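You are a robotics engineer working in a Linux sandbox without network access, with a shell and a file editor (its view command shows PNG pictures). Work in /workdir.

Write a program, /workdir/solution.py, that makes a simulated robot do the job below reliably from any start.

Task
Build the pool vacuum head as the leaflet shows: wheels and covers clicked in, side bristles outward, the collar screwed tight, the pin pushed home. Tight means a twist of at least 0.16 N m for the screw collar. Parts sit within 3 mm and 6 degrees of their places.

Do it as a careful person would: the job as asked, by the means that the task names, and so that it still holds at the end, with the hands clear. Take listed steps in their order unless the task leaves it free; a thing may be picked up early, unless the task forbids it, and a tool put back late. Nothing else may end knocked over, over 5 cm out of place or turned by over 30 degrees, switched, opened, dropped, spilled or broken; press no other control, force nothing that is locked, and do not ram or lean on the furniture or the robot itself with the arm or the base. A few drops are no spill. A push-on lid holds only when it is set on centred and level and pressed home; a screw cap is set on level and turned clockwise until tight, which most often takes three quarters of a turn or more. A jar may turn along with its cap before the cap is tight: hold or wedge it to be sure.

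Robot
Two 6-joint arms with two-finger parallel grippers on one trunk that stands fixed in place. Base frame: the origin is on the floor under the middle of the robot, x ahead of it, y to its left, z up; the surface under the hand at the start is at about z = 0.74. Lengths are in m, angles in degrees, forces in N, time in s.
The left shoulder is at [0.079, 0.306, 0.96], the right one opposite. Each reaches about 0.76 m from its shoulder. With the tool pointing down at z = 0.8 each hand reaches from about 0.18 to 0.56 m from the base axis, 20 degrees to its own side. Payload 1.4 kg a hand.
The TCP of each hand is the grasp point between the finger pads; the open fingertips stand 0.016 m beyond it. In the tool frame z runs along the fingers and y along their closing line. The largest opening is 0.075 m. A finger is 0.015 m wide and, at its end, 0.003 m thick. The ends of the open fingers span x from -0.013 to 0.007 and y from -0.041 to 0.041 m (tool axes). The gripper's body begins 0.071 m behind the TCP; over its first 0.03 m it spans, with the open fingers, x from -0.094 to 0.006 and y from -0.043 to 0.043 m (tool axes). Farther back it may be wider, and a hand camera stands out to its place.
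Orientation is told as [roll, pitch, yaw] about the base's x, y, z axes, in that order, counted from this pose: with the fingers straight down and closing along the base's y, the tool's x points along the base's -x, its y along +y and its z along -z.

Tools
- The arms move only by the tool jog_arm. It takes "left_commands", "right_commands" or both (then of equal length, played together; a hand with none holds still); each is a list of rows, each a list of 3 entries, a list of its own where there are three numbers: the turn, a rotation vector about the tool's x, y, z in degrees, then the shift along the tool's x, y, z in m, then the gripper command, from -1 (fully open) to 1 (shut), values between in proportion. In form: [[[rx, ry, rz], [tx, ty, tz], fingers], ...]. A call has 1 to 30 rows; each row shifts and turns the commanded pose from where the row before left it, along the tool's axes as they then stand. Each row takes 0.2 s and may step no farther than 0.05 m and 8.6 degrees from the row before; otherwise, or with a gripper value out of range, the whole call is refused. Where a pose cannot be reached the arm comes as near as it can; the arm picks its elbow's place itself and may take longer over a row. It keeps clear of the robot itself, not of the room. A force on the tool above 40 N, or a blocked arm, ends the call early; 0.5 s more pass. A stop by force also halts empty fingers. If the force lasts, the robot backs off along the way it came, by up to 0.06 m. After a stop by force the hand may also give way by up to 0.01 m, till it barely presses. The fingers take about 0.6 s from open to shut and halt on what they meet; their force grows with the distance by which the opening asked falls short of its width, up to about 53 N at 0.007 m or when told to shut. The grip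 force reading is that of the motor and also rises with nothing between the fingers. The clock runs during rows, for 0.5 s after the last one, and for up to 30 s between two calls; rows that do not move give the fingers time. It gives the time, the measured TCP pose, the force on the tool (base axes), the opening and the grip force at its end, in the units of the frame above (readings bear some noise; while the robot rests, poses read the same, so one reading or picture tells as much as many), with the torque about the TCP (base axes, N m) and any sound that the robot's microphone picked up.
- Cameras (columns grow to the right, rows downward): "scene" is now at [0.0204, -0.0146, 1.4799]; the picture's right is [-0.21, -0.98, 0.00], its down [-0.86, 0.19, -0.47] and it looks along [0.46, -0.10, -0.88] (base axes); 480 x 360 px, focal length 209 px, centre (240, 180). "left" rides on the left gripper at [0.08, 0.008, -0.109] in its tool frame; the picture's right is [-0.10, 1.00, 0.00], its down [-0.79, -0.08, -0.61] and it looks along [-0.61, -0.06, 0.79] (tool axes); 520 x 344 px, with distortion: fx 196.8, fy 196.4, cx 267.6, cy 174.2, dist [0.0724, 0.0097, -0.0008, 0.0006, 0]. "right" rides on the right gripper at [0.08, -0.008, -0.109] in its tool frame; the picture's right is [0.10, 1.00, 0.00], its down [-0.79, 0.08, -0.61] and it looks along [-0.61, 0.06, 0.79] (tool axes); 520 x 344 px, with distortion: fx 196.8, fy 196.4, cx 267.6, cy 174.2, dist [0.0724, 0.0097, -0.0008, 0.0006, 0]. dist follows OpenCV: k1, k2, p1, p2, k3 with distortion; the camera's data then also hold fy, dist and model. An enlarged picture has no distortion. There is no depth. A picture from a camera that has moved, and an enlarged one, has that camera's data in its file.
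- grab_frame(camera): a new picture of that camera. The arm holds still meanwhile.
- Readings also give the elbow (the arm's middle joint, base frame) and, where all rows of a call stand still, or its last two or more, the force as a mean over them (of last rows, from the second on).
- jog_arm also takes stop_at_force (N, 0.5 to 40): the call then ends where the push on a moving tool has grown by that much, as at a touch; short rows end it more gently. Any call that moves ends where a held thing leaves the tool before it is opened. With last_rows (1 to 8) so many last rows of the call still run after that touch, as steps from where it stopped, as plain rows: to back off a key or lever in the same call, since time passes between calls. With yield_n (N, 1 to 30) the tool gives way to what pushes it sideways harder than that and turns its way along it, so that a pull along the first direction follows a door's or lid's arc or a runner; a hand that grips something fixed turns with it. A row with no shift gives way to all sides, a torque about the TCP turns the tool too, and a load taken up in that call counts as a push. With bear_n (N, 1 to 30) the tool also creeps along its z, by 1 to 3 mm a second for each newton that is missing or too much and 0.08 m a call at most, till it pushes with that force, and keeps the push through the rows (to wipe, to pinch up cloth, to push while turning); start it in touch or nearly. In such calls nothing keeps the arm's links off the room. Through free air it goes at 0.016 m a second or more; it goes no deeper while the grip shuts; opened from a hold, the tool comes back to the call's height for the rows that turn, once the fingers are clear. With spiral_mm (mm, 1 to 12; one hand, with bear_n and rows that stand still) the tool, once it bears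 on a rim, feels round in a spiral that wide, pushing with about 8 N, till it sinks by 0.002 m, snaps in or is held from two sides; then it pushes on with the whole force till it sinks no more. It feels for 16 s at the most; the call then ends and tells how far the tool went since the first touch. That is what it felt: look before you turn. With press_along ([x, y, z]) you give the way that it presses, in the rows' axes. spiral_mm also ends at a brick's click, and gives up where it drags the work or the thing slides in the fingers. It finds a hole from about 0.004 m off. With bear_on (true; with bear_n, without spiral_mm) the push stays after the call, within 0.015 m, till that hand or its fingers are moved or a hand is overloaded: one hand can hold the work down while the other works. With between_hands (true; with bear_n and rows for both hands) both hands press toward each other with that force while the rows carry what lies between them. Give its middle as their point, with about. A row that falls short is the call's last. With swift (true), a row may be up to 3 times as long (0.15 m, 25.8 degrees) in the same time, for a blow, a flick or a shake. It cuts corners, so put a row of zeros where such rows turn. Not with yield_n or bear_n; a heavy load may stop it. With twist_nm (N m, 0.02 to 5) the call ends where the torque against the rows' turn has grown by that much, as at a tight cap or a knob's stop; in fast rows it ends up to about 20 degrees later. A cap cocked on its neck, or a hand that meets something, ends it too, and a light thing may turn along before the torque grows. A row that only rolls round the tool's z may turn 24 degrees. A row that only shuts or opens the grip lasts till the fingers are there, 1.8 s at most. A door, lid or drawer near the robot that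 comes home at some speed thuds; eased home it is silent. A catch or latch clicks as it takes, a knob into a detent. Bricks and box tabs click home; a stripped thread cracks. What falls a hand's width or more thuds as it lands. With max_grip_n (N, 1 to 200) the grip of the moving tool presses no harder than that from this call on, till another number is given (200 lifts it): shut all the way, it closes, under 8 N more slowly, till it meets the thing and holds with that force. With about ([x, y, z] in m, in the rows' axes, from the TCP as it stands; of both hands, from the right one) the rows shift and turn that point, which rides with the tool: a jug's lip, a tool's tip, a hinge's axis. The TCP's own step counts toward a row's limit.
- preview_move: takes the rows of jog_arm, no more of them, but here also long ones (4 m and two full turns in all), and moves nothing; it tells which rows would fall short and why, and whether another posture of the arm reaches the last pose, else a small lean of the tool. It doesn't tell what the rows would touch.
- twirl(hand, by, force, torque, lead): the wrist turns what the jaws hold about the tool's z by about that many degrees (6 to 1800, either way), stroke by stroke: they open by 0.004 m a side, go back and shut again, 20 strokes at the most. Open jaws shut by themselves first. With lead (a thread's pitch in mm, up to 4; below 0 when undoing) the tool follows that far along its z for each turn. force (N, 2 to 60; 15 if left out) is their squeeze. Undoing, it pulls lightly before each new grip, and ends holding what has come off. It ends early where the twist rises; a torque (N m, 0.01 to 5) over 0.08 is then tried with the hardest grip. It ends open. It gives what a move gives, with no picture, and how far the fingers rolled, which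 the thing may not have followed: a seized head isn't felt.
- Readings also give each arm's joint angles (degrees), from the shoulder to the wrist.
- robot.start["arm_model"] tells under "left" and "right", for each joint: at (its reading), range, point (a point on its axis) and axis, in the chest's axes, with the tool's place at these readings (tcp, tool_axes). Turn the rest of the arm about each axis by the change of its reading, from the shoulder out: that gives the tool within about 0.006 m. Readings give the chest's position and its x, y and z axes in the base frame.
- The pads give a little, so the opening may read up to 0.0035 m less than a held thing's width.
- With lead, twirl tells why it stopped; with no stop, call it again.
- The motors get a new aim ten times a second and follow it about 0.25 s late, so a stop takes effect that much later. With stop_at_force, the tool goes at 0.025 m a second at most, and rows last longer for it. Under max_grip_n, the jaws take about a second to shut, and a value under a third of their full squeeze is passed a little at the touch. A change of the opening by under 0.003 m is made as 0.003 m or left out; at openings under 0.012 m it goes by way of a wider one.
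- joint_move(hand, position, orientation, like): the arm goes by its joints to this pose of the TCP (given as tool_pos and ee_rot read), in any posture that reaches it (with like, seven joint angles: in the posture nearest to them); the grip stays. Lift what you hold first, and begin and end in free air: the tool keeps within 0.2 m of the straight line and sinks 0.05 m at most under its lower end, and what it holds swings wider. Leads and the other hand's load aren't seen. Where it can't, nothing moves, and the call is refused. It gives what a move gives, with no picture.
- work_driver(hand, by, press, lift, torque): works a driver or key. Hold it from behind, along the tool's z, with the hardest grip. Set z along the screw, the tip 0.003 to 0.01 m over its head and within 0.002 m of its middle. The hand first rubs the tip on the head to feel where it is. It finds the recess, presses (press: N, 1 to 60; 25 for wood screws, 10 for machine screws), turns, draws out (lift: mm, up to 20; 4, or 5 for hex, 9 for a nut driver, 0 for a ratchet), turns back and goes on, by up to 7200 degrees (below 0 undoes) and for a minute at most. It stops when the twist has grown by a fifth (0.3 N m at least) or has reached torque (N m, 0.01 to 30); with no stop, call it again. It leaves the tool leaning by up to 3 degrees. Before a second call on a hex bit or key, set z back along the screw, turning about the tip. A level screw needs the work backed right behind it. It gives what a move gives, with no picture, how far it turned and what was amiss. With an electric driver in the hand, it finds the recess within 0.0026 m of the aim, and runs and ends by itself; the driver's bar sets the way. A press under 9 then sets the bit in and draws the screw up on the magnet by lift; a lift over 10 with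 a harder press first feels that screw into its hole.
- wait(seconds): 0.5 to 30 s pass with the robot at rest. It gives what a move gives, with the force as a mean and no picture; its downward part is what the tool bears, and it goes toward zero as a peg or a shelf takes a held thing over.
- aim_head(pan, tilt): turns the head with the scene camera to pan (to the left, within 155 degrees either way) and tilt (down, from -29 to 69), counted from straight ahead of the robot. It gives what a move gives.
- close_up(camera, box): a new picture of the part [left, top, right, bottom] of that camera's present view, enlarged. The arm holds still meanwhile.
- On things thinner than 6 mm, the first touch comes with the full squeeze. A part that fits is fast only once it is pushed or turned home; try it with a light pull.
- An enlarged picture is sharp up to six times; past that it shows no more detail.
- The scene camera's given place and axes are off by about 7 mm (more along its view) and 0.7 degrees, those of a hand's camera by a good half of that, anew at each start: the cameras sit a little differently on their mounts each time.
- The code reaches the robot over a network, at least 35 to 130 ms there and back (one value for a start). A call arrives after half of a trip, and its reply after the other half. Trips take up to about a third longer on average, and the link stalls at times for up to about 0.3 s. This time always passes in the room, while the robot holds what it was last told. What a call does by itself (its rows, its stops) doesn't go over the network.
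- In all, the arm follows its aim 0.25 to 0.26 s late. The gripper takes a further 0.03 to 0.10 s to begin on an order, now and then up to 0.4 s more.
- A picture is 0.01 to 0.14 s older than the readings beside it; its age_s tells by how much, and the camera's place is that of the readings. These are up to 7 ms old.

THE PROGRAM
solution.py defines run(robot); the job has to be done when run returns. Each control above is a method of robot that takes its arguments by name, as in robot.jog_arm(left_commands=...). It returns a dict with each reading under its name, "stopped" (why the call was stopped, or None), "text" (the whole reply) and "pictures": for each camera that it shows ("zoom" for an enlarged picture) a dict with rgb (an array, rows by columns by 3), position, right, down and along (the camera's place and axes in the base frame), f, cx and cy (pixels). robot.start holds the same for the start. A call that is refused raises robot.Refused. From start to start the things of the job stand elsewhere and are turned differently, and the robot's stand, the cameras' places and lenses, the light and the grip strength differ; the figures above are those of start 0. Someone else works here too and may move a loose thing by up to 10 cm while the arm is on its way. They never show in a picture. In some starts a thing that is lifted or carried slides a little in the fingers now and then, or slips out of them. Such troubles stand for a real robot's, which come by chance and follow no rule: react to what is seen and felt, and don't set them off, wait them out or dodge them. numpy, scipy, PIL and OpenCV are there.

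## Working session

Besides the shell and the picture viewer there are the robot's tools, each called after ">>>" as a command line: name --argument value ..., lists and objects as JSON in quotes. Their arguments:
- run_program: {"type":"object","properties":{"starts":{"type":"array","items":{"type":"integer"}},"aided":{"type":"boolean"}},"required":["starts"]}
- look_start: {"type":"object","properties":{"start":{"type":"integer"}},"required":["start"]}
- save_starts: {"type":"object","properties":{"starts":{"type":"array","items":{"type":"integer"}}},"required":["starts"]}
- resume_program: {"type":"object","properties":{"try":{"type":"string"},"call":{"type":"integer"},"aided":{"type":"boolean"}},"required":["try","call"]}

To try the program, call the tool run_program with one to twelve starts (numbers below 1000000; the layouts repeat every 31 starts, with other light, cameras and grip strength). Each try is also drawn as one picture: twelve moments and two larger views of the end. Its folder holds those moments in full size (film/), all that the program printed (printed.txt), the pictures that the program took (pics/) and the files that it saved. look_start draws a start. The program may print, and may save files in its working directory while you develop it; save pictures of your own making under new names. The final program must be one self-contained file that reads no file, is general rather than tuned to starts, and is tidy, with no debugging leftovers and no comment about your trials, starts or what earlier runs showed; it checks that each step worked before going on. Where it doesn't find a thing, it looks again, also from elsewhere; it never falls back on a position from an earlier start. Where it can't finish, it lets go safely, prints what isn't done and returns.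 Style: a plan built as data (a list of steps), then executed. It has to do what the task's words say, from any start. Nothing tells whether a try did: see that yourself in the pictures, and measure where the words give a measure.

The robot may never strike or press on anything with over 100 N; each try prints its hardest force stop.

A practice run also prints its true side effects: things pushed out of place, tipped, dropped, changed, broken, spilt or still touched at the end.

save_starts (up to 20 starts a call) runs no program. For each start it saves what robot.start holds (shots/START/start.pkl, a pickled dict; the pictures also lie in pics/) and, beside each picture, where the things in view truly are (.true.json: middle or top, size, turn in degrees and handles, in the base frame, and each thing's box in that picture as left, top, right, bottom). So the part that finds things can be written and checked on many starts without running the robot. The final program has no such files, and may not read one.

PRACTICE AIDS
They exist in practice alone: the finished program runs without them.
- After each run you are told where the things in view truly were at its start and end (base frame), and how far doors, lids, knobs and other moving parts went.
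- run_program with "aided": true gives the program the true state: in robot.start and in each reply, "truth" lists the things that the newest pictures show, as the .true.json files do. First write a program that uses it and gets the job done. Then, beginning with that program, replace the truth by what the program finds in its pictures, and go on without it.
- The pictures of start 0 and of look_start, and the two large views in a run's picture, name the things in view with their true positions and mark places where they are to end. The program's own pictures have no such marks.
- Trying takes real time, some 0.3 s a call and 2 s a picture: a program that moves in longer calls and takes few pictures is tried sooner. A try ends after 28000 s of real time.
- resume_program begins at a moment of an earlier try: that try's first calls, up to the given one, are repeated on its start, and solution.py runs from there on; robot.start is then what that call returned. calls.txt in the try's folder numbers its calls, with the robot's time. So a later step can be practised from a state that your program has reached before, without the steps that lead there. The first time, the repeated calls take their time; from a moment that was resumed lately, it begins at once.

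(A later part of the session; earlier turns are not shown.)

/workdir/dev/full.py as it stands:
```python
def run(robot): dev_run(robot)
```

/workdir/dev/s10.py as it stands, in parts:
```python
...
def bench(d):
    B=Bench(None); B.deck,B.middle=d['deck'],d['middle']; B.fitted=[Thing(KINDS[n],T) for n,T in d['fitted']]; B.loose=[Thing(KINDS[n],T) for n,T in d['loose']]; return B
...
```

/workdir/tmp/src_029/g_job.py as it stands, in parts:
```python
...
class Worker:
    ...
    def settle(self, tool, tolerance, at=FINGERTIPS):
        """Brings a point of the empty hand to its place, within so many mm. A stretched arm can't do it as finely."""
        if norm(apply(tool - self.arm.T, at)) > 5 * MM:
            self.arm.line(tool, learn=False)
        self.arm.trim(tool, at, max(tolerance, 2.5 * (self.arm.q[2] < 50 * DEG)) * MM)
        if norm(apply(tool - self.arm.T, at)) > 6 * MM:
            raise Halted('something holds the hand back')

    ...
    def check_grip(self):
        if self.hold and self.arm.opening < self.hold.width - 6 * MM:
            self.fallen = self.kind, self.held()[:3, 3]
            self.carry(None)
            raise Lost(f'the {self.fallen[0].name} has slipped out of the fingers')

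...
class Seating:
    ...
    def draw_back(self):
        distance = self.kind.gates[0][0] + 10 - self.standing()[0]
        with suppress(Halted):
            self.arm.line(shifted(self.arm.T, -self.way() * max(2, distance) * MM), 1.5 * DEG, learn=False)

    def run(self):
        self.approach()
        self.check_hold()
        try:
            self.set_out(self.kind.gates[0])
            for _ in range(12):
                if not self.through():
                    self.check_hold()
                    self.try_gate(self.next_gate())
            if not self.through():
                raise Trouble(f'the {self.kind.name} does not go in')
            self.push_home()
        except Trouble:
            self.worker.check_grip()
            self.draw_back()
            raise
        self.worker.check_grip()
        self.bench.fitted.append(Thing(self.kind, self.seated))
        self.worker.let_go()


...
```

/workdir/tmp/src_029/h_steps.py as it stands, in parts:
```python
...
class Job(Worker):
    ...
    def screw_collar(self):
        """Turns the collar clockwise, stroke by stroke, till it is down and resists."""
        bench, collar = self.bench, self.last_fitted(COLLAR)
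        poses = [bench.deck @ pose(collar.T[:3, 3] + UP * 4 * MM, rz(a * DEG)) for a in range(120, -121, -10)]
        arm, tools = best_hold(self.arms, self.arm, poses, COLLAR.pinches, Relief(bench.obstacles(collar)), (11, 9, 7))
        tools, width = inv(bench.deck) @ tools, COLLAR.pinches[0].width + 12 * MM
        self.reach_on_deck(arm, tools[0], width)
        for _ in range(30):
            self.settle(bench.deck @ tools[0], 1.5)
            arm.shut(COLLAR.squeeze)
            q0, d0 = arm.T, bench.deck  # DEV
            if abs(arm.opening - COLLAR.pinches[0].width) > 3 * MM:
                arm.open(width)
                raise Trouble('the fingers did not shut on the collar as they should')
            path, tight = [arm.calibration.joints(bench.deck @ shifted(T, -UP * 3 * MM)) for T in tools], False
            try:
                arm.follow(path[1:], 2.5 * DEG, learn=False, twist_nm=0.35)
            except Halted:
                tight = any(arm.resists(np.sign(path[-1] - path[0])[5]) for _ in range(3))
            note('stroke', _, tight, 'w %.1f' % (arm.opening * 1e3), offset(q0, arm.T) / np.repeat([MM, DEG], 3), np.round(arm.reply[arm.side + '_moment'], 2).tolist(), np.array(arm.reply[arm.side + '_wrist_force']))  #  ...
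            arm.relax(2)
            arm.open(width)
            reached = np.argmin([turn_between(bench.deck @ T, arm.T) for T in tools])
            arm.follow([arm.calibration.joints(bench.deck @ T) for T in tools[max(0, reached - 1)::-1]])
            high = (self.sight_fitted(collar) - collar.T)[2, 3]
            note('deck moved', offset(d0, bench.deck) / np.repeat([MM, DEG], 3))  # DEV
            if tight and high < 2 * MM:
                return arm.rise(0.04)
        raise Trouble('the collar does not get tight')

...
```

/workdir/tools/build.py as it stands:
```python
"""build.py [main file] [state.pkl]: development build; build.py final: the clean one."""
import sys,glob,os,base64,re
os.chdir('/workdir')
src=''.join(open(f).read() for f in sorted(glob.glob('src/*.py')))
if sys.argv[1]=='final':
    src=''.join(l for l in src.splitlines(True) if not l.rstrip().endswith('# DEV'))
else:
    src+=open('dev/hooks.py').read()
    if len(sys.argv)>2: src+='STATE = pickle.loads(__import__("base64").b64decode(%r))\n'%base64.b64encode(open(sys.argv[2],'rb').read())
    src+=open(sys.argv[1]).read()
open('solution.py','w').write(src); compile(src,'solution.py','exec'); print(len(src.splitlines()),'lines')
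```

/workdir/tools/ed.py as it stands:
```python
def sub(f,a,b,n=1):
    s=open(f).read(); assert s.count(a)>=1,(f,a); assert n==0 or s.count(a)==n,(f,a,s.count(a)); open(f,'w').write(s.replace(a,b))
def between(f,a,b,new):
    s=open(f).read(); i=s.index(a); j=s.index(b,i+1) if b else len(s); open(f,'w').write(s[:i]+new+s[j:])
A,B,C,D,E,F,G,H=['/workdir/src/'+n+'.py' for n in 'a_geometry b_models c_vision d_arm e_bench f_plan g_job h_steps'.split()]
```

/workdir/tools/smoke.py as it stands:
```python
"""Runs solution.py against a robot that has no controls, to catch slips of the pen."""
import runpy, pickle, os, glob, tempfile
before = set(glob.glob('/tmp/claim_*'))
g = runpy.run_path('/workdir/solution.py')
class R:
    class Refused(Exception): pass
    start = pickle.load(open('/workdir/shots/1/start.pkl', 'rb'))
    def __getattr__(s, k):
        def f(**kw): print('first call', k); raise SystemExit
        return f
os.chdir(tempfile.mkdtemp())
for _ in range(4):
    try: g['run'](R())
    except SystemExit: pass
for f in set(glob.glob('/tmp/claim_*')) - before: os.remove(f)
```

```bash
cd /workdir; cat src/d_arm.py
```

```text
# ---------------------------------------------------------------- the arms

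JOINTS = [0, 1, 3, 4, 5, 6]
STIFFNESS = np.array([80.0, 80, 80, 10, 10, 10])
MIDDLE = np.array([30, 35, 80, 60, 90, 0]) * DEG
DRAWN_IN = np.array([15, 25, 130, 35, 90, 0]) * DEG
PARKED = np.array([-105, 0, 105, 70, 90, 0]) * DEG
PLAY = 0.18 * DEG                                       # of the turntable, to either side
STRAIGHTEST = 15 * DEG                                  # that the elbow is let be
WIDEST = 75 * MM


class Trouble(Exception):
    """Something did not go as it should; the step may be tried again."""


class Lost(Trouble):
    """A thing is not where it should be, on the table or in the hand."""


class Halted(Trouble):
    """A move has ended short of its goal."""


class Chain:
    """An arm's joints: a turntable, three hinges in one plane and a wrist whose two axes cross."""

    def __init__(self, model, chest):
        q = np.radians(model['at'])[JOINTS]
        points, axes = np.array(model['point'])[JOINTS] + chest, np.array(model['axis'])[JOINTS]
        self.limits = np.radians(model['range'])[JOINTS].T
        self.mirror = -np.sign(axes[0, 2])
        self.root = np.array([*points[0, :2], points[1, 2]])
        wrist = points[4] + axes[4] * (axes[4] @ (points[5] - points[4]))
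        links = np.diff([self.root, *points[1:4], wrist], axis=0) @ rz(-self.mirror * q[0])[:, ::2]
        self.stub, self.lengths = links[0, 0], np.hypot(*links[1:].T)
        self.bend = np.arctan2(*links[2]) - q[1] - q[2]
        self.tcp = np.array(model['tool_axes']) @ (np.array(model['tcp']) + chest - wrist)

    def spans(self, q, longer=0):
        """The three links as vectors in the arm's plane."""
        a = np.cumsum(q[1:4]) + [0, self.bend, 0]
        return np.array([np.sin(a), 0 * a, np.cos(a)]).T * (self.lengths + longer)[:, None]

    def levers(self, q):
        """How far out from each hinge the hand's weight hangs."""
        out = self.spans(q)[:, 0] * [1, 1, 1.7]
        return np.r_[0, np.cumsum(out[::-1])[::-1], 0, 0]

    def frames(self, q, longer=0):
        A = rz(-self.mirror * q[0])
        points = self.root + np.cumsum([[self.stub, 0, 0], *self.spans(q, longer)], axis=0) @ A.T
        B = A @ ry(q[1:4].sum() - np.pi)
        return points, A, B, B @ rx(self.mirror * (q[4] - np.pi / 2))

    def fk(self, q, longer=0):
        points, _, _, C = self.frames(q, longer)
        R = C @ rz(self.mirror * q[5]) @ DOWN
        return pose(points[3] + R @ self.tcp, R)

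    def jacobian(self, q, at=np.zeros(3)):
        """How the joints shift a point of the tool's frame, and turn the tool."""
        points, A, B, C = self.frames(q)
        axes = np.array([-self.mirror * UP, A[:, 1], A[:, 1], A[:, 1], self.mirror * B[:, 0], self.mirror * C[:, 2]])
        return np.hstack([np.cross(axes, apply(self.fk(q), at) - [self.root, *points, points[3]]), axes]).T

    def ik(self, T, bent=0.0):
        """Joint angles for one pose or many. A pose that is too far out for an elbow that stays so much bent is
        drawn in, and the elbow's angle then tells by how much it falls short."""
        x, y, z = np.moveaxis(T[..., :3, 3] - T[..., :3, :3] @ self.tcp - self.root, -1, 0)
        heading, M = np.arctan2(y, x), np.moveaxis(T[..., :3, :3] @ DOWN, (-1, -2), (1, 0))
        out, across = np.cos(heading) * M[0] + np.sin(heading) * M[1], np.cos(heading) * M[1] - np.sin(heading) * M[0]
        pitch = np.arctan2(out[2], M[2, 2]) + np.pi
        a, b, c = self.lengths
        r, z = np.hypot(x, y) - self.stub - c * np.sin(pitch), z - c * np.cos(pitch)
        short = np.maximum(0, r - np.sqrt(np.maximum(0, a * a + b * b + 2 * a * b * np.cos(bent) - z * z)))
        r = r - short
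        elbow = np.arccos(np.clip((r * r + z * z - a * a - b * b) / (2 * a * b), -1, 1))
        shoulder = np.arctan2(r, z) - np.arctan2(b * np.sin(elbow), a + b * np.cos(elbow))
        return np.stack([-self.mirror * heading, shoulder, elbow - self.bend - 10 * short,
                         pitch - shoulder - elbow + self.bend,
                         np.pi / 2 - self.mirror * np.arcsin(np.clip(across[2], -1, 1)),
                         self.mirror * np.arctan2(across[0], across[1])], -1)

    def bounds(self):
        low, high = self.limits[0] + 2 * DEG, self.limits[1] - 2 * DEG
        low[2], low[4], high[4] = max(low[2], STRAIGHTEST - self.bend), max(low[4], 25 * DEG), min(high[4], 155 * DEG)
        return low, high

    def leeway(self, q):
        """How far the tightest joint is from its end."""
        low, high = self.bounds()
        return np.minimum(q - low, high - q).min(-1)


class Calibration:
    """Where the tool truly is for given joint readings, learnt from views of the deck."""
    SPREAD = np.repeat([3 * DEG, 0.02, 0.04, 4 * MM, 10 * MM, 1.5 * DEG, 4 * MM, 1.5 * DEG, 0.08 * DEG],
                       [6, 6, 6, 3, 3, 3, 3, 3, 1])

    def __init__(self, chain):
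        self.chain, self.views = chain, []
        self.use(np.zeros(len(self.SPREAD)))

    def use(self, values):
        self.values, e = values, values * self.SPREAD
        self.zero, self.scale, self.sag = e[:18].reshape(3, 6)
        self.longer = e[18:21]
        self.base = pose(self.chain.root + e[21:24], rot(e[24:27])) @ pose(-self.chain.root)
        self.tool = pose(e[27:30], rot(e[30:33]))
        self.play = (e[33] - PLAY) * np.eye(6)[0]

    def pose(self, q, strain=0):
        q = q + self.zero + self.scale * (q - MIDDLE) + self.play * strain + self.sag * self.chain.levers(q)
        return self.base @ self.chain.fk(q, self.longer) @ self.tool

    def bias(self):
        """By how much the tool is off its read place when the arm is drawn in."""
        return (self.pose(DRAWN_IN) - self.chain.fk(DRAWN_IN))[:3, 3]

    def rough_joints(self, T):
        q = self.chain.ik(inv(self.base) @ T @ inv(self.tool), STRAIGHTEST)
        return q - self.zero - self.scale * (q - MIDDLE) - self.sag * self.chain.levers(MIDDLE)

    def joints(self, T, strain=0):
        """The readings at which the tool is at T, or as near as the arm gets."""
        wanted = self.rough_joints(T)
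        q = np.clip(wanted, *self.chain.bounds())
        for _ in range(4):
            q = np.clip(q + wanted - self.rough_joints(self.pose(q, strain)), *self.chain.bounds())
        return q

    def learn(self, q, strain, T):
        def misfit(values):
            self.use(values)
            misses = [offset(self.pose(q, strain), T) for q, strain, T in self.views]
            return np.r_[(misses / np.repeat([0.6 * MM, 0.17 * DEG], 3)).ravel(), values]
        self.views.append((q, strain, T))
        self.use(least_squares(misfit, self.values, loss='soft_l1', f_scale=2.5, max_nfev=12, ftol=1e-3).x)


class Friction:
    """How far each joint's command must lead for it to come to rest at a place, learnt from every move."""
    YIELD = np.array([0.75, 0.75, 0.75, 0.36, 0.36, 0.36])
    STICKING = np.array([0.3, 0.9, 0.5, 0.45, 0.45, 0.3]) * DEG

    def __init__(self):
        self.terms = np.array([[0] * 6, [0.45, 1.9, 0.9, 1.3, 1.1, 1.0], [0] * 6, [0, 3, 1.5, 0, 0, 0]]).T * DEG
        self.spread = np.tile(np.diag(np.array([0.6, 0.4, 1.5, 1.5]) * DEG) ** 2, (6, 1, 1))
        self.sticking = np.array([self.STICKING] * 2)

    @staticmethod
    def features(way, levers):
        out = levers - [0, 0.4, 0.25, 0, 0, 0]
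        return np.array([np.ones(6), way, out, way * out]).T

    def lead(self, way, levers):
        return (self.terms * self.features(way, levers)).sum(1)

    def learn(self, way, levers, lead):
        self.spread += np.diag(np.array([0.03, 0.02, 0.02, 0.02]) * DEG) ** 2
        for j, x in enumerate(self.features(way, levers)):
            if way[j]:
                gain = self.spread[j] @ x / (x @ self.spread[j] @ x + (0.1 * DEG) ** 2)
                self.terms[j] += gain * np.clip(lead[j] - self.terms[j] @ x, -1.5 * DEG, 1.5 * DEG)
                self.spread[j] -= np.outer(gain, x @ self.spread[j])

    def kick(self, turns):
        """How far beyond its lead a command must go, for one row, to turn each joint by so much."""
        return np.sign(turns) * np.where(turns > 0, *self.sticking) + turns / self.YIELD

    def learn_kick(self, turns, got):
        short = np.clip(np.sign(turns) * (turns - got) / self.YIELD, -DEG, DEG)
        self.sticking += 0.25 * short * [turns > 0, turns < 0]
        self.sticking = np.clip(self.sticking, self.STICKING - 0.8 * DEG, self.STICKING + 0.8 * DEG)


class Arm:
    def __init__(self, robot, side):
        self.robot, self.side = robot, side
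        self.chain = Chain(robot.start['arm_model'][side], np.array(robot.start['chest position']))
        self.calibration, self.friction = Calibration(self.chain), Friction()
        self.lens = robot.start['pictures'][side]
        self.sounds, self.fingers, self.load = '', -1.0, 0.0
        self.q, self.strain = np.zeros(6), 0.0          # strain: at which side of its play the turntable is
        self.take(robot.start)
        self.aim, self.sent = self.q, self.chain.fk(self.q)
        self.mount = inv(self.chain.fk(self.q)) @ given_pose(self.lens)

    def take(self, reply):
        position, turn, self.opening = (reply[f'{self.side}_{key}'] for key in ('tool_pos', 'ee_rot', 'gripper_width'))
        q = self.chain.ik(pose(position, Rotation.from_euler('xyz', turn, degrees=True).as_matrix() @ DOWN))
        self.q, self.strain, self.reply = q, np.clip(self.strain + (q - self.q)[0] / PLAY, -1, 1), reply
        self.listen(reply)
        dev_reply(self, reply)  # DEV

    def listen(self, reply):
        self.sounds += str(reply.get('heard') or '')
        if reply.get('heard'): note('HEARD', reply['heard'])  # DEV

    @property
    def T(self):
        return self.calibration.pose(self.q, self.strain)

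    def picture(self, around=None, zoom=2.2):
        """The camera's whole view, or the part around a point, enlarged."""
        camera, size = self.T @ self.mount, np.array(self.lens['rgb'].shape[1::-1])
        box, distance = [2, 0, size[0] - 2, size[1]], (camera[2, 3] - TABLE) / max(0.6, -camera[2, 2])
        if around is not None:
            point = apply(inv(camera), around)
            u = point[:2] / max(0.05, point[2])
            u = u * (1 + self.lens['dist'][0] * (u @ u)) * self.lens['f'] + [self.lens['cx'], self.lens['cy']]
            corner = np.clip(u - size / zoom / 2, 0, size - size / zoom)
            box = np.r_[corner, corner + size / zoom]
        reply = self.robot.close_up(camera=self.side, box=[int(v) for v in box])
        self.listen(reply)
        return Picture(reply['pictures']['zoom'], camera, distance)

    def send(self, aims, **options):
        """Commands these joint angles, one a row. The robot rounds rows, so each makes up for the one before."""
        rows = []
        for self.aim in np.clip(aims, self.chain.limits[0] + 0.005, self.chain.limits[1] - 0.005):
            goal = self.chain.fk(self.aim)
            step = offset(self.sent, goal)
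            for left in range(int(max(norm(step[3:]) / (8.4 * DEG), norm(step[:3]) / 0.049)) + 1, 0, -1):
                shift, turn = offset(pose(), inv(self.sent) @ goal).reshape(2, 3) / left
                rows.append([np.round(turn / DEG, 2).tolist(), np.round(shift, 4).tolist(), self.fingers])
                self.sent = self.sent @ pose(rows[-1][1], rot(np.radians(rows[-1][0])))
        for i in range(0, len(rows), 30):
            self.take(self.robot.jog_arm(**{f'{self.side}_commands': rows[i:i + 30]}, **options))
            warnings = (key for key in self.reply if 'out of reach' in key or 'leant on' in key)
            reason = self.reply['stopped'] or next(warnings, None)
            if reason:
                self.sent = self.chain.fk(self.q)
                self.aim = np.clip(self.q + self.lead(np.zeros(6), self.q), *self.chain.bounds())
                self.resume()
                raise Halted(reason)

    def sag(self, q):
        return self.chain.jacobian(q)[2] * self.load / STIFFNESS

    def lead(self, way, q):
        return self.friction.lead(way, self.chain.levers(q)) + self.sag(q)

    def follow(self, path, pace=4 * DEG, moving=None, learn=True, **options):
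        """Goes through these joint angles, comes to rest at the last and slackens, so that no joint creeps on.
        Joints that hardly move are left alone."""
        path = np.vstack([self.q, path])
        along = np.r_[0, np.cumsum(abs(np.diff(path, axis=0)).max(1) + 1e-9)]
        left = np.cumsum(np.r_[0, np.minimum(pace, np.array([0.5, 1.2, 2.3]) * DEG), [pace] * int(along[-1] / pace)])
        stops = np.r_[0, along[-1] - left[left < along[-1]][::-1]]
        Q = np.array([np.interp(stops, along, joint) for joint in path.T]).T
        way, ways = np.zeros(6), []
        for i in range(len(Q) - 1):
            ahead = Q[min(i + 3, len(Q) - 1)] - Q[i]
            way = np.where(abs(ahead) > 0.15 * DEG, np.sign(ahead), np.where(way, way, np.sign(Q[-1] - Q[i])))
            ways.append(way)
        moving = np.ptp(Q, axis=0) > 0.3 * DEG if moving is None else moving
        aims = [Q[0] + self.lead(0.8 * ways[0], Q[0])] + [q + self.lead(way, q) for q, way in zip(Q[1:], ways)]
        slack = np.where(moving, Q[-1], self.q) + self.lead(np.zeros(6), Q[-1])
        self.send([*np.where(moving, aims + aims[-1:] * 2, self.aim), slack], **options)
        way = way * (moving & (way * (Q[-1] - Q[max(0, len(Q) - 5)]) > 0.7 * DEG) & learn)
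        dev_move(self, path, way, aims[-1])  # DEV
        self.friction.learn(way, self.chain.levers(self.q), aims[-1] - self.q - self.sag(self.q))

    def line(self, T, pace=3 * DEG, learn=True):
        """Moves the tool straight to T."""
        start = self.T
        step = offset(start, T)
        n = int(max(norm(step[:3]) / 0.015, norm(step[3:]) / (5 * DEG))) + 1
        turns = self.calibration.joints(T, self.strain) - self.q
        moving = abs(turns) > 0.3 * DEG
        strain = np.sign(turns[0]) if moving[0] else self.strain
        path = [self.calibration.joints(moved(start, step * i / n), strain) for i in range(1, n + 1)]
        self.follow(np.where(moving, path, self.q), pace, moving, learn)

    def corrections(self, T, at, joints):
        """The turns of these joints that bring a point of the tool to its place in T; with the last joint, the
        tool's heading too. Also how fast each joint moves the point."""
        now, rows = self.T, [0, 1, 2, 5][:len(joints)]
        lever = np.array([1, 1, 1, 0.04, 0.04, 0.04])
        J = (self.chain.jacobian(self.q, at) * lever[:, None])[rows]
        miss = (np.r_[apply(T, at) - apply(now, at), offset(now, T)[3:]] * lever)[rows]
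        turns = np.zeros(6)
        turns[joints] = np.linalg.lstsq(J[:, joints], miss, rcond=0.02)[0]
        return turns, np.linalg.norm(J, axis=0)

    def nudge(self, turns):
        """Turns joints by small angles. A steady pull would make them jump, so they get a short kick."""
        if turns[:3].any():
            turns = turns * (np.arange(6) < 3)
        far = abs(turns) > np.array([0.3, 1.1, 1.1, 1.1, 1.1, 1.1]) * DEG
        if far.any():
            return self.follow(self.q + turns * far, 1.2 * DEG, far, learn=False)
        start = self.q
        slack, kick = (start + self.lead(way, start) for way in (np.zeros(6), np.sign(turns)))
        self.send([slack, kick + self.friction.kick(turns), slack, slack])
        self.friction.learn_kick(turns, self.q - start)
        dev_kick(self, turns, start)  # DEV

    def trim(self, T, at, tolerance, joints=(1, 3, 4, 5), later=0):
        """Brings a point of the tool to its place in T, but for some turns that are left for later.
        It leaves off if the point stays far from there, as when the hand is caught."""
        limit = np.inf
        for _ in range(12):
            turns, levers = self.corrections(T, at, list(joints))
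            misses = abs(turns - later) * levers
            if (misses <= tolerance).all() or misses.max() > limit:
                break
            self.nudge((turns - later) * (misses > tolerance))
            limit = max(15 * MM, 0.8 * misses.max())
        note('trim', _, (turns - later) * levers * 1e3)  # DEV

    def press(self, force, at, beyond=np.zeros(3), rows=6):
        """Pushes with that force (base axes) at a point of the tool, having gone on by `beyond`."""
        J = self.chain.jacobian(self.q, at)
        goal = self.q + np.linalg.solve(J, np.r_[beyond, 0, 0, 0])
        torque = J[:3].T @ force
        way = np.clip(torque / STIFFNESS / (2 * DEG), -1, 1) * [1, 1, 1, 0, 0, 0]
        self.send([*np.linspace(self.aim, goal + torque / STIFFNESS + self.lead(way, goal), rows + 1)[1:]])

    def resists(self, way):
        """Whether the last joint, turned that way, stays put under a twist of about 0.3 N m."""
        start, last = self.q, np.arange(6) == 5
        self.send([start + self.lead(way * last, start) + way * last * a * DEG for a in (0.9, 1.8, 2.6, 2.6, 2.6)])
        note('resists', (self.q - start) / DEG, np.round(self.reply[self.side + '_moment'], 2).tolist())  # DEV
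        return way * (self.q - start)[5] < 0.9 * DEG

    def relax(self, rows=3):
        self.send(np.linspace(self.aim, self.q + self.lead(np.zeros(6), self.q), rows + 1)[1:])

    def rise(self, height):
        self.line(shifted(self.T, UP * height), learn=False)

    def prepare(self, width):
        """Has the fingers open that wide during the next move."""
        self.fingers = float(np.clip(1 - 2 * width / WIDEST, -1, 1))

    def open(self, width):
        self.prepare(width)
        self.send([self.aim] * 3)

    def shut(self, squeeze):
        self.fingers = 1.0
        self.send([self.aim] * 5, max_grip_n=squeeze)

    def resume(self):
        """Gives the robot the commanded pose anew, as rows only tell it changes."""
        T = self.chain.fk(self.aim)
        turn = Rotation.from_matrix(T[:3, :3] @ DOWN).as_euler('xyz', degrees=True)
        with suppress(self.robot.Refused):
            self.take(self.robot.joint_move(hand=self.side, position=list(T[:3, 3]), orientation=list(turn),
                                            like=list(np.insert(self.aim / DEG, 2, 0))))
            self.sent = T
```

```bash
cd /workdir/tools; cat > /tmp/e301.py <<'EOF'
from ed import *
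sub(G, """            self.worker.check_grip()
            self.draw_back()
            raise
""", """            self.worker.check_grip()
            if self.worker.hold:
                self.draw_back()
            raise
""")
sub(H, "for _ in range(30):\n            self.settle(bench.deck @ tools[0], 1.5)", "for _ in range(40):\n            self.settle(bench.deck @ tools[0], 1.5)")
EOF
PYTHONPATH=. python /tmp/e301.py; cd ..; diff -r src tmp/src_029; grep -n "TROUBLE" runs/030_start227/printed.txt runs/030_start242/printed.txt | cut -c1-200
```

```text
diff -r src/g_job.py tmp/src_029/g_job.py
553,554c553
<             if self.worker.hold:
<                 self.draw_back()
---
>             self.draw_back()
diff -r src/h_steps.py tmp/src_029/h_steps.py
150c150
<         for _ in range(40):
---
>         for _ in range(30):
```

```bash
cd /workdir; ls runs/030_start227 | head; cat tools/lg.sh; ls runs/030_start227/*.txt; grep -n "Trying" runs/030_start227/printed.txt runs/030_start242/printed.txt | cut -c1-200
```

```text
calls.txt
data.pkl
film
film.png
log.txt
ov
pics
printed.txt
solution.py
state
#!/bin/bash
# lg.sh run from to [pattern to drop]
awk -v a=$2 -v b=$3 '$2>=a && $2<=b' runs/$1/log.txt | grep -vE "${4:- fit }" | sed -E 's/ +/ /g; s/\[ /[/g; s/\. /.0 /g' | cut -c1-150
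runs/030_start227/calls.txt
runs/030_start227/log.txt
runs/030_start227/printed.txt
runs/030_start227/printed.txt:1:Trying to fit the cover no. 4: the cover does not go in.
runs/030_start227/printed.txt:2:Trying to fit the fork: the fork does not go in.
runs/030_start242/printed.txt:1:Trying to fit the wheel no. 2: the left forearm leant on something, up to 5 N.
runs/030_start242/printed.txt:2:Trying to fit the wheel no. 2: the left forearm leant on something, up to 6 N.
runs/030_start242/printed.txt:3:Trying to fit the cover no. 3: the cover is not where it was.
runs/030_start242/printed.txt:4:Trying to fit the ring: the ring is out of reach.
runs/030_start242/printed.txt:5:Trying to fit the collar: the collar is out of reach.
```

```bash
cd /workdir; grep -n "TROUBLE" runs/030_start227/log.txt runs/030_start242/log.txt | cut -c1-200
```

```text
runs/030_start227/log.txt:584: 982  1564 TROUBLE Trouble('the cover does not go in') 
runs/030_start227/log.txt:1053:1756  2810 TROUBLE Trouble('the fork does not go in') 
runs/030_start242/log.txt:77: 171   342 TROUBLE Halted('the left forearm leant on something, up to 5 N') 
runs/030_start242/log.txt:84: 197   391 TROUBLE Halted('the left forearm leant on something, up to 6 N') 
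runs/030_start242/log.txt:377: 653  1104 TROUBLE Lost('the cover is not where it was') 
runs/030_start242/log.txt:582: 981  1600 TROUBLE Trouble('the ring is out of reach') 
runs/030_start242/log.txt:637:1075  1738 TROUBLE Trouble('the collar is out of reach') 
```

```bash
cd /workdir; tools/lg.sh 030_start227 1380 1680 | head -120
```

```text
 835 1383 trim 8 [0.0 -0.9 0.0 -0.1 0.0 -0.0 ]
 837 1385 standing 13.9 [0.8 1.0 ] [0.1 -0.4 -0.0 ]
 837 1385 INSIST
 840 1388 standing 14.0 [0.9 0.7] [0.0 -0.4 -0.1]
 840 1388 GATE 11.9 aim [0.2 0.6] BLOCKED farther 0.4
 847 1398 trim 7 [0.0 -0.7 0.0 -0.2 -0.1 -0.1]
 848 1398 standing 17.6 [2.5 -1.4] [-0.7 -0.8 0.0 ]
 852 1403 trim 4 [0.0 -0.0 0.0 -0.1 -0.0 -0.1]
 854 1406 held 0.51 [-0.1 -0.0 0.2 0.1 0.1 0.1] w 35.7
 854 1406 standing 13.8 [1.0 0.2] [-0.4 -0.2 -0.1]
 854 1406 INSIST
 857 1410 standing 13.9 [1.2 -0.1] [-0.4 -0.3 -0.0 ]
 857 1410 GATE 11.9 aim [0.0 -0.6] BLOCKED farther 0.2
 861 1415 trim 4 [0.0 -0.3 0.0 -0.1 0.2 0.1]
 862 1415 standing 18.0 [1.9 -0.6] [-0.4 -0.7 0.4]
 867 1422 trim 5 [0.0 -0.2 0.0 0.1 0.2 0.2]
 869 1424 standing 14.1 [0.8 1.2] [0.0 0.2 -0.4]
 869 1424 INSIST
 872 1427 standing 14.0 [0.8 1.8] [0.1 0.2 -0.6]
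 872 1427 GATE 11.9 aim [-0.8 0.2] BLOCKED farther 0.1
 880 1438 trim 8 [0.0 -0.3 0.0 0.0 0.0 0.0 ]
 881 1438 standing 18.1 [3.3 -1.0 ] [-1.0 -1.1 -0.1]
 891 1452 trim 10 [0.0 0.6 0.0 -0.2 -0.0 0.1]
 893 1454 standing 13.5 [1.2 -0.1] [-0.7 -0.4 0.2]
 893 1454 INSIST
 896 1457 standing 13.5 [1.3 0.2] [-0.7 -0.5 0.0 ]
 896 1457 GATE 11.9 aim [0.0 -0.8] BLOCKED farther -0.1
 903 1466 trim 7 [0.0 -0.5 0.0 0.2 0.2 -0.1]
 904 1466 standing 18.2 [2.6 -0.8] [-0.6 -0.9 0.4]
 912 1478 trim 8 [0.0 1.6 0.0 -0.2 -0.1 -0.1]
 914 1480 standing 14.0 [0.9 2.6] [0.1 0.2 -0.3]
 914 1480 INSIST
 917 1482 standing 13.9 [0.8 3.0 ] [0.2 0.0 -0.4]
 917 1482 GATE 11.9 aim [-0.4 0.8] BLOCKED farther -0.3
 923 1492 trim 6 [0.0 0.4 0.0 -0.0 -0.1 -0.1]
 924 1492 standing 18.5 [2.5 -1.9] [-1.1 -0.7 0.2]
 925 1494 trim 1 [0.0 1.1 0.0 0.0 -0.2 -0.0 ]
 927 1496 held 0.53 [-0.1 -0.0 0.2 0.1 0.0 0.1] w 35.7
 927 1496 standing 13.9 [0.6 1.3] [-0.2 0.4 -0.1]
 927 1496 INSIST
 930 1500 standing 13.9 [0.7 1.3] [-0.1 0.3 -0.1]
 930 1500 GATE 11.9 aim [-0.8 -0.4] BLOCKED farther -0.5
 933 1504 trim 3 [0.0 -0.5 0.0 -0.0 -0.0 -0.2]
 934 1504 standing 17.8 [3.1 -0.3] [-0.8 -0.6 -0.2]
 937 1508 trim 3 [0.0 -0.9 0.0 0.1 0.1 0.2]
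 939 1510 held 0.52 [0.7 -0.3 -1.2 -0.4 0.0 -0.3] w 35.7
 939 1510 standing 13.6 [1.9 -1.8] [-1.0 -0.2 0.5]
 939 1510 INSIST
 942 1514 standing 13.6 [2.0 -1.9] [-1.0 -0.2 0.2]
 942 1514 GATE 11.9 aim [0.4 -0.8] BLOCKED farther -0.7
 951 1527 trim 9 [0.0 1.1 0.0 0.0 -0.0 -0.0 ]
 952 1527 held 0.66 [-0.5 0.5 1.4 0.0 0.5 0.0 ] w 35.7
 952 1527 standing 18.6 [3.0 1.5] [-0.6 -0.4 0.0 ]
 956 1532 trim 4 [0.0 -0.3 0.0 0.1 -0.1 0.0 ]
 958 1535 standing 13.8 [0.5 1.6] [-0.4 0.6 -0.3]
 958 1535 INSIST
 961 1537 standing 13.9 [0.6 1.5] [-0.3 0.6 -0.3]
 961 1537 GATE 11.9 aim [-0.6 0.8] BLOCKED farther -0.8
 964 1542 trim 3 [0.0 -1.0 0.0 0.2 -0.1 -0.0 ]
 965 1542 standing 17.4 [2.1 -1.7] [-1.4 -0.1 0.3]
 976 1557 trim 11 [0.0 -0.3 0.0 0.1 -0.0 -0.1]
 978 1559 standing 13.7 [1.1 -0.5] [-0.8 0.8 -0.4]
 978 1559 INSIST
 981 1562 standing 13.7 [1.0 -0.1] [-0.8 0.7 -0.3]
 981 1562 GATE 11.9 aim [-0.8 -0.6] BLOCKED farther -1.0
 982 1564 TROUBLE Trouble('the cover does not go in') 
 983 1566 place False [445.2 -394.1 769.1] q [-7.1 30.8 118.8 6.1 114.0 46.2]
 988 1585 held 0.64 [-0.7 0.5 1.7 -0.2 0.5 -0.2] w 35.7
 998 1604 take cover right 0.8 at [448.2 -399.1 746.5] w 0.0368 q [-17.6 47.0 89.6 39.7 90.4 39.3]
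1002 1609 trim 0 [0.0 -0.0 0.0 -1.2 1.0 -0.0 ]
1003 1611 grip 36.1 36.8 34.0
1005 1613 held 0.69 [-0.1 -0.0 -0.1 0.1 -0.5 0.3] w 36.1
1005 1613 place True [437.7 -223.0 783.0 ] q [19.5 38.5 99.1 39.0 90.9 -71.0 ]
1011 1626 held 0.79 [0.6 -0.1 -1.2 0.2 0.1 -0.0 ] w 36.1
1011 1626 standing 55.6 [1.8 0.4] [-0.5 0.7 0.1]
1014 1629 standing 20.2 [2.9 0.5] [0.1 -1.0 -0.0 ]
1020 1638 trim 6 [0.0 2.3 0.0 0.1 -0.2 0.0 ]
1021 1638 standing 20.5 [4.1 0.8] [0.1 -1.4 0.0 ]
1026 1645 trim 5 [0.0 2.1 0.0 0.0 -0.1 0.1]
1028 1647 standing 4.0 [0.1 -0.6] [-0.6 0.6 0.0 ]
1028 1647 GATE 11.9 aim [0.0 0.] passed
1029 1649 press 10 [-0.8 -0.2 13.3]
1030 1649 HEARD snap
1030 1651 press 20 [-0.3 0.2 23.0 ]
1033 1656 STATE 12
1039 1668 take brush right 0.3 at [403.7 -470.8 753.0 ] w 0.057 q [-32.7 35.7 108.7 31.6 90.2 97.3]
1043 1674 trim 0 [0.0 -0.1 0.0 -0.1 1.0 0.2]
1044 1676 grip 56.599999999999994 57.0 50.5
1046 1678 held 0.50 [0.0 -0.0 -0.0 -0.0 0.2 -0.0 ] w 56.6
1046 1678 place True [407.7 23.0 782.4] q [48.0 62.5 52.8 59.9 89.8 -42.4]
```

```bash
cd /workdir; tools/lg.sh 030_start227 2600 2960 | head -150
```

```text
1605 2609 trim 11 [0.0 0.6 0.0 -1.0 -1.2 0.2]
1607 2611 standing 16.5 [1.3 -0.6] [-0.2 0.8 0.2]
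1607 2611 INSIST
1609 2613 standing 14.1 [1.6 -0.6] [-0.4 1.0 0.1]
1611 2616 standing 12.1 [1.6 -0.3] [-0.4 0.7 -0.2]
1611 2616 GATE 14.5 aim [-0.4 0.4] BLOCKED farther 1.0
1623 2632 trim 11 [0.0 1.0 0.0 -0.1 -1.2 -0.2]
1625 2635 standing 17.5 [1.1 -1.1] [-0.3 0.6 -0.2]
1625 2635 INSIST
1627 2637 standing 15.3 [1.3 -1.5] [-0.6 0.9 -0.0 ]
1629 2640 standing 13.8 [1.1 -1.2] [-0.4 0.9 -0.1]
1629 2640 GATE 14.5 aim [-1.0 -0.4] BLOCKED farther 1.3
1641 2656 trim 11 [0.0 -0.3 0.0 -0.5 -3.1 -0.0 ]
1643 2658 standing 14.0 [1.0 -1.2] [-0.5 1.2 -0.0 ]
1643 2658 INSIST
1645 2661 standing 14.3 [0.9 -1.5] [-0.5 1.1 -0.1]
1647 2663 standing 13.8 [1.0 -1.1] [-0.4 1.0 -0.1]
1647 2663 GATE 14.5 aim [-1.6 0.8] BLOCKED farther 1.7
1659 2680 trim 11 [0.0 0.7 0.0 -0.1 -1.4 -0.1]
1661 2682 standing 14.2 [0.9 -1.4] [-0.4 1.1 -0.1]
1661 2682 INSIST
1663 2684 standing 14.3 [0.9 -1.6] [-0.4 1.0 -0.0 ]
1665 2687 standing 13.9 [1.0 -1.3] [-0.4 0.9 -0.1]
1665 2687 GATE 14.5 aim [-2.0 -1.] BLOCKED farther 2.0
1677 2704 trim 11 [0.0 -1.3 0.0 -4.6 -1.1 -0.1]
1679 2706 standing 14.2 [0.8 -1.3] [-0.4 1.1 0.0 ]
1679 2706 INSIST
1681 2708 standing 14.4 [0.8 -1.6] [-0.5 0.9 -0.1]
1683 2711 standing 14.0 [0.9 -1.3] [-0.3 0.7 -0.1]
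1683 2711 GATE 14.5 aim [2.8 0.8] BLOCKED farther 2.3
1695 2727 trim 11 [0.0 0.1 0.0 -1.0 -1.9 -0.0 ]
1697 2730 standing 18.3 [-0.7 -1.2] [-0.1 1.0 -0.1]
1697 2730 INSIST
1699 2732 standing 15.2 [0.8 -1.8] [-0.5 1.1 -0.2]
1701 2735 standing 14.4 [0.8 -1.4] [-0.4 0.9 -0.1]
1701 2735 GATE 14.5 aim [-3.0 0.4] BLOCKED farther 2.3
1713 2752 trim 11 [0.0 0.4 0.0 -2.8 -3.0 0.0 ]
1715 2754 standing 14.6 [0.8 -1.8] [-0.3 1.1 -0.2]
1715 2754 INSIST
1717 2756 standing 14.8 [0.9 -1.7] [-0.5 1.1 -0.3]
1719 2759 standing 14.1 [0.8 -1.6] [-0.2 0.8 -0.1]
1719 2759 GATE 14.5 aim [0.0 2.] BLOCKED farther 2.5
1731 2776 trim 11 [0.0 -0.1 0.0 -5.0 -0.6 -0.3]
1733 2778 standing 14.5 [0.7 -1.6] [-0.4 1.0 -0.2]
1733 2778 INSIST
1735 2780 standing 14.8 [0.7 -1.8] [-0.5 1.0 -0.2]
1737 2783 standing 14.6 [0.7 -1.8] [-0.3 0.8 -0.1]
1737 2783 GATE 14.5 aim [3.6 0.0 ] BLOCKED farther 2.5
1749 2800 trim 11 [0.0 0.5 0.0 -0.2 -1.8 -0.0 ]
1751 2802 standing 18.3 [0.3 -1.5] [-0.0 0.8 -0.1]
1751 2802 INSIST
1753 2804 standing 16.9 [0.9 -1.7] [-0.4 1.2 -0.1]
1755 2807 standing 14.5 [0.7 -1.6] [-0.3 1.0 -0.1]
1755 2807 GATE 14.5 aim [-3.4 -0.6] BLOCKED farther 2.5
1756 2810 TROUBLE Trouble('the fork does not go in') 
1757 2812 place False [492.4 -179.5 839.5] q [17.6 42.4 76.9 47.2 85.1 -28.2]
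1770 2834 take fork right 0.5 at [489.8 -178.2 801.2] w 0.028 q [18.1 42.0 76.9 48.0 85.6 -28.1]
1775 2841 trim 1 [0.0 1.2 0.0 0.1 -1.1 -0.1]
1776 2844 grip 27.0 28.0 47.7
1778 2846 held 0.35 [-0.1 0.1 0.2 -0.1 0.1 -0.0 ] w 27.0
1778 2846 place True [445.1 -157.3 859.7] q [21.5 39.1 78.1 55.5 84.4 -19.9]
1783 2852 held 0.45 [0.7 -0.1 -1.4 0.1 -0.3 -0.1] w 27.0
1783 2852 standing 112.8 [1.7 -1.0 ] [-0.0 -0.5 0.2]
1786 2856 standing 53.3 [4.3 0.1] [0.2 -1.5 -0.5]
1793 2866 trim 7 [0.0 2.1 0.0 0.2 0.0 -0.0 ]
1794 2866 standing 53.8 [3.4 0.8] [0.5 -1.3 0.2]
1806 2883 trim 11 [0.0 -1.5 0.0 0.3 0.0 -0.0 ]
1808 2885 standing 47.5 [1.9 0.6] [-0.1 -0.5 -0.1]
1808 2885 INSIST
1811 2888 standing 47.9 [1.9 0.5] [-0.1 -0.6 -0.0 ]
1811 2888 GATE 45.2 aim [0.0 0.] BLOCKED farther -1.4
1815 2894 trim 4 [0.0 1.5 0.0 -0.1 0.0 0.0 ]
1816 2894 standing 52.9 [2.3 1.0 ] [0.1 -1.1 0.0 ]
1820 2900 trim 4 [0.0 1.0 0.0 0.1 -0.2 -0.0 ]
1822 2902 standing 36.9 [-3.7 -0.4] [-0.8 1.1 -0.1]
1822 2902 GATE 45.2 aim [0.0 -0.2] passed
1825 2905 standing 21.5 [-0.1 0.1] [-0.1 -0.5 0.3]
1837 2922 trim 11 [0.0 0.1 0.0 0.4 -0.7 0.4]
1839 2924 standing 18.1 [2.7 0.1] [-0.2 -0.6 0.4]
1839 2924 INSIST
1841 2927 standing 18.8 [2.7 -0.1] [-0.3 0.8 -0.0 ]
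1843 2929 standing 18.3 [2.8 0.3] [-0.1 0.5 -0.1]
1843 2929 GATE 14.5 aim [0.0 0.] BLOCKED farther -3.0
1847 2935 trim 4 [0.0 0.8 0.0 -0.3 -0.2 -0.1]
1849 2937 standing 14.2 [-0.0 -0.1] [-0.4 1.5 -0.1]
1849 2937 INSIST
1851 2940 standing 14.2 [0.5 0.0 ] [-0.2 1.4 -0.2]
1853 2943 standing 13.9 [2.2 0.4] [0.2 0.3 -0.2]
1853 2943 GATE 14.5 aim [0.0 0.] BLOCKED farther -2.7
1855 2946 trim 2 [0.0 0.1 0.0 0.3 0.0 -0.2]
1857 2948 standing 14.3 [0.5 0.0 ] [0.2 1.0 -0.1]
1857 2948 INSIST
1859 2951 standing 10.9 [2.2 -0.3] [-0.3 1.1 -0.2]
1861 2953 standing 10.2 [2.2 -0.1] [-0.0 0.6 -0.3]
1861 2953 GATE 14.5 aim [-0.6 -0.6] passed
1863 2958 standing 3.4 [0.6 0.6] [0.1 0.1 0.1]
1864 2960 press 6 [0.4 0.8 8.8]
```

```bash
cd /workdir; tools/lg.sh 030_start227 1290 1385 | head -70; echo ------; tools/lg.sh 030_start227 2480 2610 | head -90
```

```text
 766 1292 trim 8 [0.0 -1.1 0.0 0.8 -0.4 0.2]
 767 1294 grip 36.1 36.8 36.6
 769 1296 held 0.65 [-0.6 -1.3 -0.1 -0.3 -0.1 -0.3] w 36.1
 769 1296 place True [435.6 -231.5 779.5] q [-3.7 38.8 107.9 32.8 39.8 -95.3]
 776 1312 held 0.62 [0.9 -0.6 -1.8 0.1 -0.3 0.2] w 36.1
 776 1312 standing 55.5 [3.5 -5.1] [0.8 -0.3 0.1]
 779 1315 standing 19.8 [3.6 -1.3] [-0.3 -2.0 -0.2]
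 782 1319 trim 3 [0.0 -1.9 0.0 0.2 -0.1 -0.2]
 783 1319 standing 16.9 [2.2 0.4] [0.5 -1.6 -0.4]
 787 1325 trim 4 [0.0 -1.9 0.0 -0.2 -0.1 -0.1]
 789 1327 standing 14.4 [1.6 -0.3] [0.2 -1.2 0.6]
 789 1327 INSIST
 792 1330 standing 14.4 [1.7 -0.3] [0.3 -1.2 0.3]
 792 1330 GATE 11.9 aim [0.0 0.] BLOCKED farther 1.1
 799 1340 trim 7 [0.0 -0.8 0.0 -0.0 0.1 -0.0 ]
 800 1340 held 0.62 [-0.6 0.4 1.2 0.3 0.1 0.3] w 36.1
 800 1340 standing 17.2 [2.4 0.0 ] [0.1 -1.2 -0.6]
 803 1344 trim 3 [0.0 -1.8 0.0 -0.2 -0.2 0.1]
 805 1346 held 0.49 [0.5 -0.3 -1.0 -0.7 -0.1 -0.3] w 36.1
 805 1346 standing 14.2 [1.4 -0.2] [0.1 -0.8 0.7]
 805 1346 INSIST
 808 1350 standing 14.2 [1.4 -0.5] [0.1 -1.0 0.5]
 808 1350 GATE 11.9 aim [0.0 0.] BLOCKED farther 0.8
 814 1358 trim 6 [0.0 -2.0 0.0 -0.1 0.0 -0.1]
 815 1358 standing 16.6 [1.8 -0.7] [-0.1 -0.5 -0.5]
 817 1361 trim 2 [0.0 -1.3 0.0 -0.2 -0.2 -0.0 ]
 819 1363 standing 14.1 [0.8 1.6] [0.2 -0.4 0.0 ]
 819 1363 INSIST
 822 1366 standing 14.0 [0.8 2.1] [0.3 -0.6 -0.2]
 822 1366 GATE 11.9 aim [-0.2 0.0 ] BLOCKED farther 0.6
 826 1372 trim 4 [0.0 -0.9 0.0 -0.1 0.1 0.0 ]
 827 1372 standing 17.6 [3.3 0.2] [-0.2 -1.5 0.1]
 835 1383 trim 8 [0.0 -0.9 0.0 -0.1 0.0 -0.0 ]
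 837 1385 standing 13.9 [0.8 1.0 ] [0.1 -0.4 -0.0 ]
 837 1385 INSIST
------
1512 2480 KEYS {'stopped in row 25 (right hand)': 'the torque grew by the amount asked; the commanded pose is now the measured one'}
1512 2480 STOPPED stopped in row 25 (right hand): the torque grew by the amount asked; the commanded pose is now the measured one | time: 2480.5 left_
1514 2483 resists [-0.1 0.0 -0.1 0.1 -0.1 0.3] [0.01, -0.01, 0.47]
1514 2483 stroke 21 True w 54.3 [1.1 1.0 -0.3 -0.4 -0.2 -52.7] [0.01, -0.01, 0.47] [-0.1 -1.6 0.2]
1519 2490 SEATED collar 0.53 0.55 [-0.1 0.2 -0.4 -2.1 -1.2 -0.0 ] [-0.1 0.3 -0.6] 
1519 2490 deck moved [-0.0 0.4 0.3 0.1 -0.1 -1.7]
1520 2493 STATE 18
1526 2505 take fork right 0.5 at [534.6 -330.1 802.4] w 0.028 q [-1.3 48.6 65.2 56.2 82.0 -56.0 ]
1534 2517 trim 4 [0.0 -0.9 0.0 -1.4 1.3 -0.3]
1535 2519 grip 27.0 28.0 49.8
1537 2521 held 0.37 [-1.7 -0.1 1.1 -0.3 0.4 -0.4] w 27.0
1537 2521 place True [442.0 -160.3 859.2] q [20.8 37.5 80.8 53.7 83.4 -19.9]
1541 2526 held 0.45 [1.5 0.1 -1.7 -0.1 -1.3 -0.1] w 27.0
1541 2526 standing 110.7 [-3.1 -2.4] [0.7 -0.8 -0.0 ]
1544 2529 standing 57.4 [5.0 0.1] [0.1 -1.2 -0.4]
1553 2542 trim 9 [0.0 0.4 0.0 -0.2 0.1 0.1]
1554 2542 held 0.50 [0.3 0.0 -1.2 -0.2 0.0 0.1] w 27.0
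1554 2542 standing 53.1 [1.9 0.5] [0.2 -0.0 -0.2]
1558 2548 trim 4 [0.0 1.5 0.0 0.2 0.2 0.2]
1560 2550 standing 48.0 [1.4 1.3] [0.1 0.5 0.1]
1560 2550 INSIST
1563 2553 standing 48.2 [1.3 1.0 ] [0.2 0.5 0.2]
1563 2553 GATE 45.2 aim [0.0 0.] BLOCKED farther -1.5
1574 2569 trim 11 [0.0 1.2 0.0 -0.1 0.0 -0.0 ]
1575 2569 standing 52.7 [2.4 1.2] [0.2 -0.0 0.0 ]
1576 2571 trim 1 [0.0 1.2 0.0 0.1 -0.1 0.1]
1578 2573 standing 39.0 [-2.3 -0.5] [-0.6 1.9 -0.1]
1578 2573 GATE 45.2 aim [0.0 -0.2] passed
1581 2576 standing 22.1 [0.4 0.1] [0.2 -0.5 -0.1]
1587 2585 trim 6 [0.0 -0.1 0.0 0.2 -0.5 -0.0 ]
1589 2587 standing 15.7 [1.2 -0.4] [0.0 -0.1 0.0 ]
1589 2587 INSIST
1591 2589 standing 13.1 [1.9 -0.9] [-0.6 1.0 0.0 ]
1593 2592 standing 12.1 [1.8 -0.7] [-0.3 0.6 0.1]
1593 2592 GATE 14.5 aim [0.0 0.] BLOCKED farther -0.3
1605 2609 trim 11 [0.0 0.6 0.0 -1.0 -1.2 0.2]
```

```bash
cd /workdir; diff -r src tmp/src_029; python tools/build.py dev/full.py; python tools/build.py final; python tools/smoke.py; awk 'length>120' solution.py; wc -l solution.py; grep -n "DEV\|note(\|dev_\|open(\"\|pickle\|truth" solution.py | head
```

```text
diff -r src/g_job.py tmp/src_029/g_job.py
553,554c553
<             if self.worker.hold:
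<                 self.draw_back()
---
>             self.draw_back()
diff -r src/h_steps.py tmp/src_029/h_steps.py
150c150
<         for _ in range(40):
---
>         for _ in range(30):
2752 lines
2622 lines
first call joint_move
first call joint_move
first call joint_move
first call joint_move
2622 solution.py
```

```bash
cd /workdir; sed -n 1,60p solution.py; grep -n "#" solution.py | grep -v "^.*# ----" | head -60
```

```text
from contextlib import suppress
from dataclasses import dataclass, replace
from functools import lru_cache

import cv2
import numpy as np
from scipy.linalg import eigvalsh
from scipy.optimize import least_squares
from scipy.spatial import ConvexHull
from scipy.spatial.transform import Rotation
from scipy.special import ndtr

MM = 1e-3
DEG = np.pi / 180
TABLE = 0.74
UP = np.array([0.0, 0.0, 1.0])
DOWN = np.diag([-1.0, 1.0, -1.0])


# ---------------------------------------------------------------- geometry

def rot(v):
    """The rotation matrix of a rotation vector."""
    a = np.sqrt(v[0] ** 2 + v[1] ** 2 + v[2] ** 2) + 1e-12
    K = np.array([[0, -v[2], v[1]], [v[2], 0, -v[0]], [-v[1], v[0], 0]]) / a
    return np.eye(3) + np.sin(a) * K + (1 - np.cos(a)) * K @ K


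def rx(a):
    return rot((a, 0, 0))


def ry(a):
    return rot((0, a, 0))


def rz(a):
    return rot((0, 0, a))


def rotvec(R):
    return Rotation.from_matrix(R).as_rotvec()


def turn_between(A, B):
    return np.arccos(np.clip((np.sum(A[:3, :3] * B[:3, :3]) - 1) / 2, -1, 1))


def turn_onto(a, b):
    """The least rotation that takes direction a to direction b."""
    v = np.cross(a, b)
    return rot(unit(v) * np.arctan2(norm(v), np.dot(a, b)))


def norm(v):
    return float(np.linalg.norm(v))


def unit(v):
    return np.asarray(v) / (norm(v) + 1e-12)
382:    period: int                                         # yaw after which it looks the same; 0 if round
383:    plain: float                                        # the rating at which a picture plainly shows it
385:    seats: list = ()                                    # its places in the deck's frame
386:    gates: tuple = ()                                   # narrows: mm before the seat, and the play to either side
387:    nose: float = 0                                     # mm from its origin to what leads through the gates
388:    pushes: tuple = (6,)                                # N with which it is pushed home, in turn
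391:    same: list = (np.eye(3),)                           # turns that leave it as it is
392:    either: list = None                                 # those of them that the hand may have at the seat
393:    rests: list = (np.eye(3),)                          # the ways it can lie
395:    floor: float = 0.0                                  # the height of what it lies on at first
396:    short: float = 0                                    # mm before the seat at which it is let go
398:    aim: float = 1.5                                    # mm by which the fingers may miss their place on it
399:    farther: float = 0                                  # mm by which its rounded edges make it look farther away
400:    proud: float = 2.5                                  # mm by which it may stand before its seat when let go
401:    slant: float = 5                                    # degrees by which it may seem tilted in its seat
403:    flattest: float = 12                                # degrees over level from which its seat can't be sighted
404:    tilt: float = 0                                     # degrees by which it leans ahead on its way into the seat
467:BRUSH_ROWS = [(grid(np.linspace(-23, 23, 29), [y], [z]) * MM, y > 9) for y, z in (     # and whether they are bristly
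501:FORK = Kind('fork', fork_shape(), 'white', 180, 0.85,       # from ahead, the swivel would hide its seat
505:PIN = Kind('pin', pin_shape(), 'orange', 360, 1.4,          # the more the hand leans, the less the pin's tip shows
883:PLAY = 0.18 * DEG                                       # of the turntable, to either side
884:STRAIGHTEST = 15 * DEG                                  # that the elbow is let be
1060:        self.q, self.strain = np.zeros(6), 0.0          # strain: at which side of its play the turntable is
1254:UNSEEN = block_shape(300, 700, 124)                     # the room in which the tallest part may stand
1276:    askew: bool = False                                 # it does not lie in its usual way
1277:    tried: tuple = ()                                   # the hand's attitudes in which it has been reached for
1285:        self.correction = pose()                        # of the scene camera's given place
1454:        if rough and kind is WHEEL:                     # its outline is much the same for many ways of its axle
1528:GUARDS = np.array([(x, y * c, z, r) for c in SIGNS for x, y, z, r in (      # balls that the robot keeps off its stand
1813:    # -- getting about
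1859:    # -- getting ready
1915:    # -- looking for parts
1968:    # -- taking a part
2098:    # -- at the deck
```

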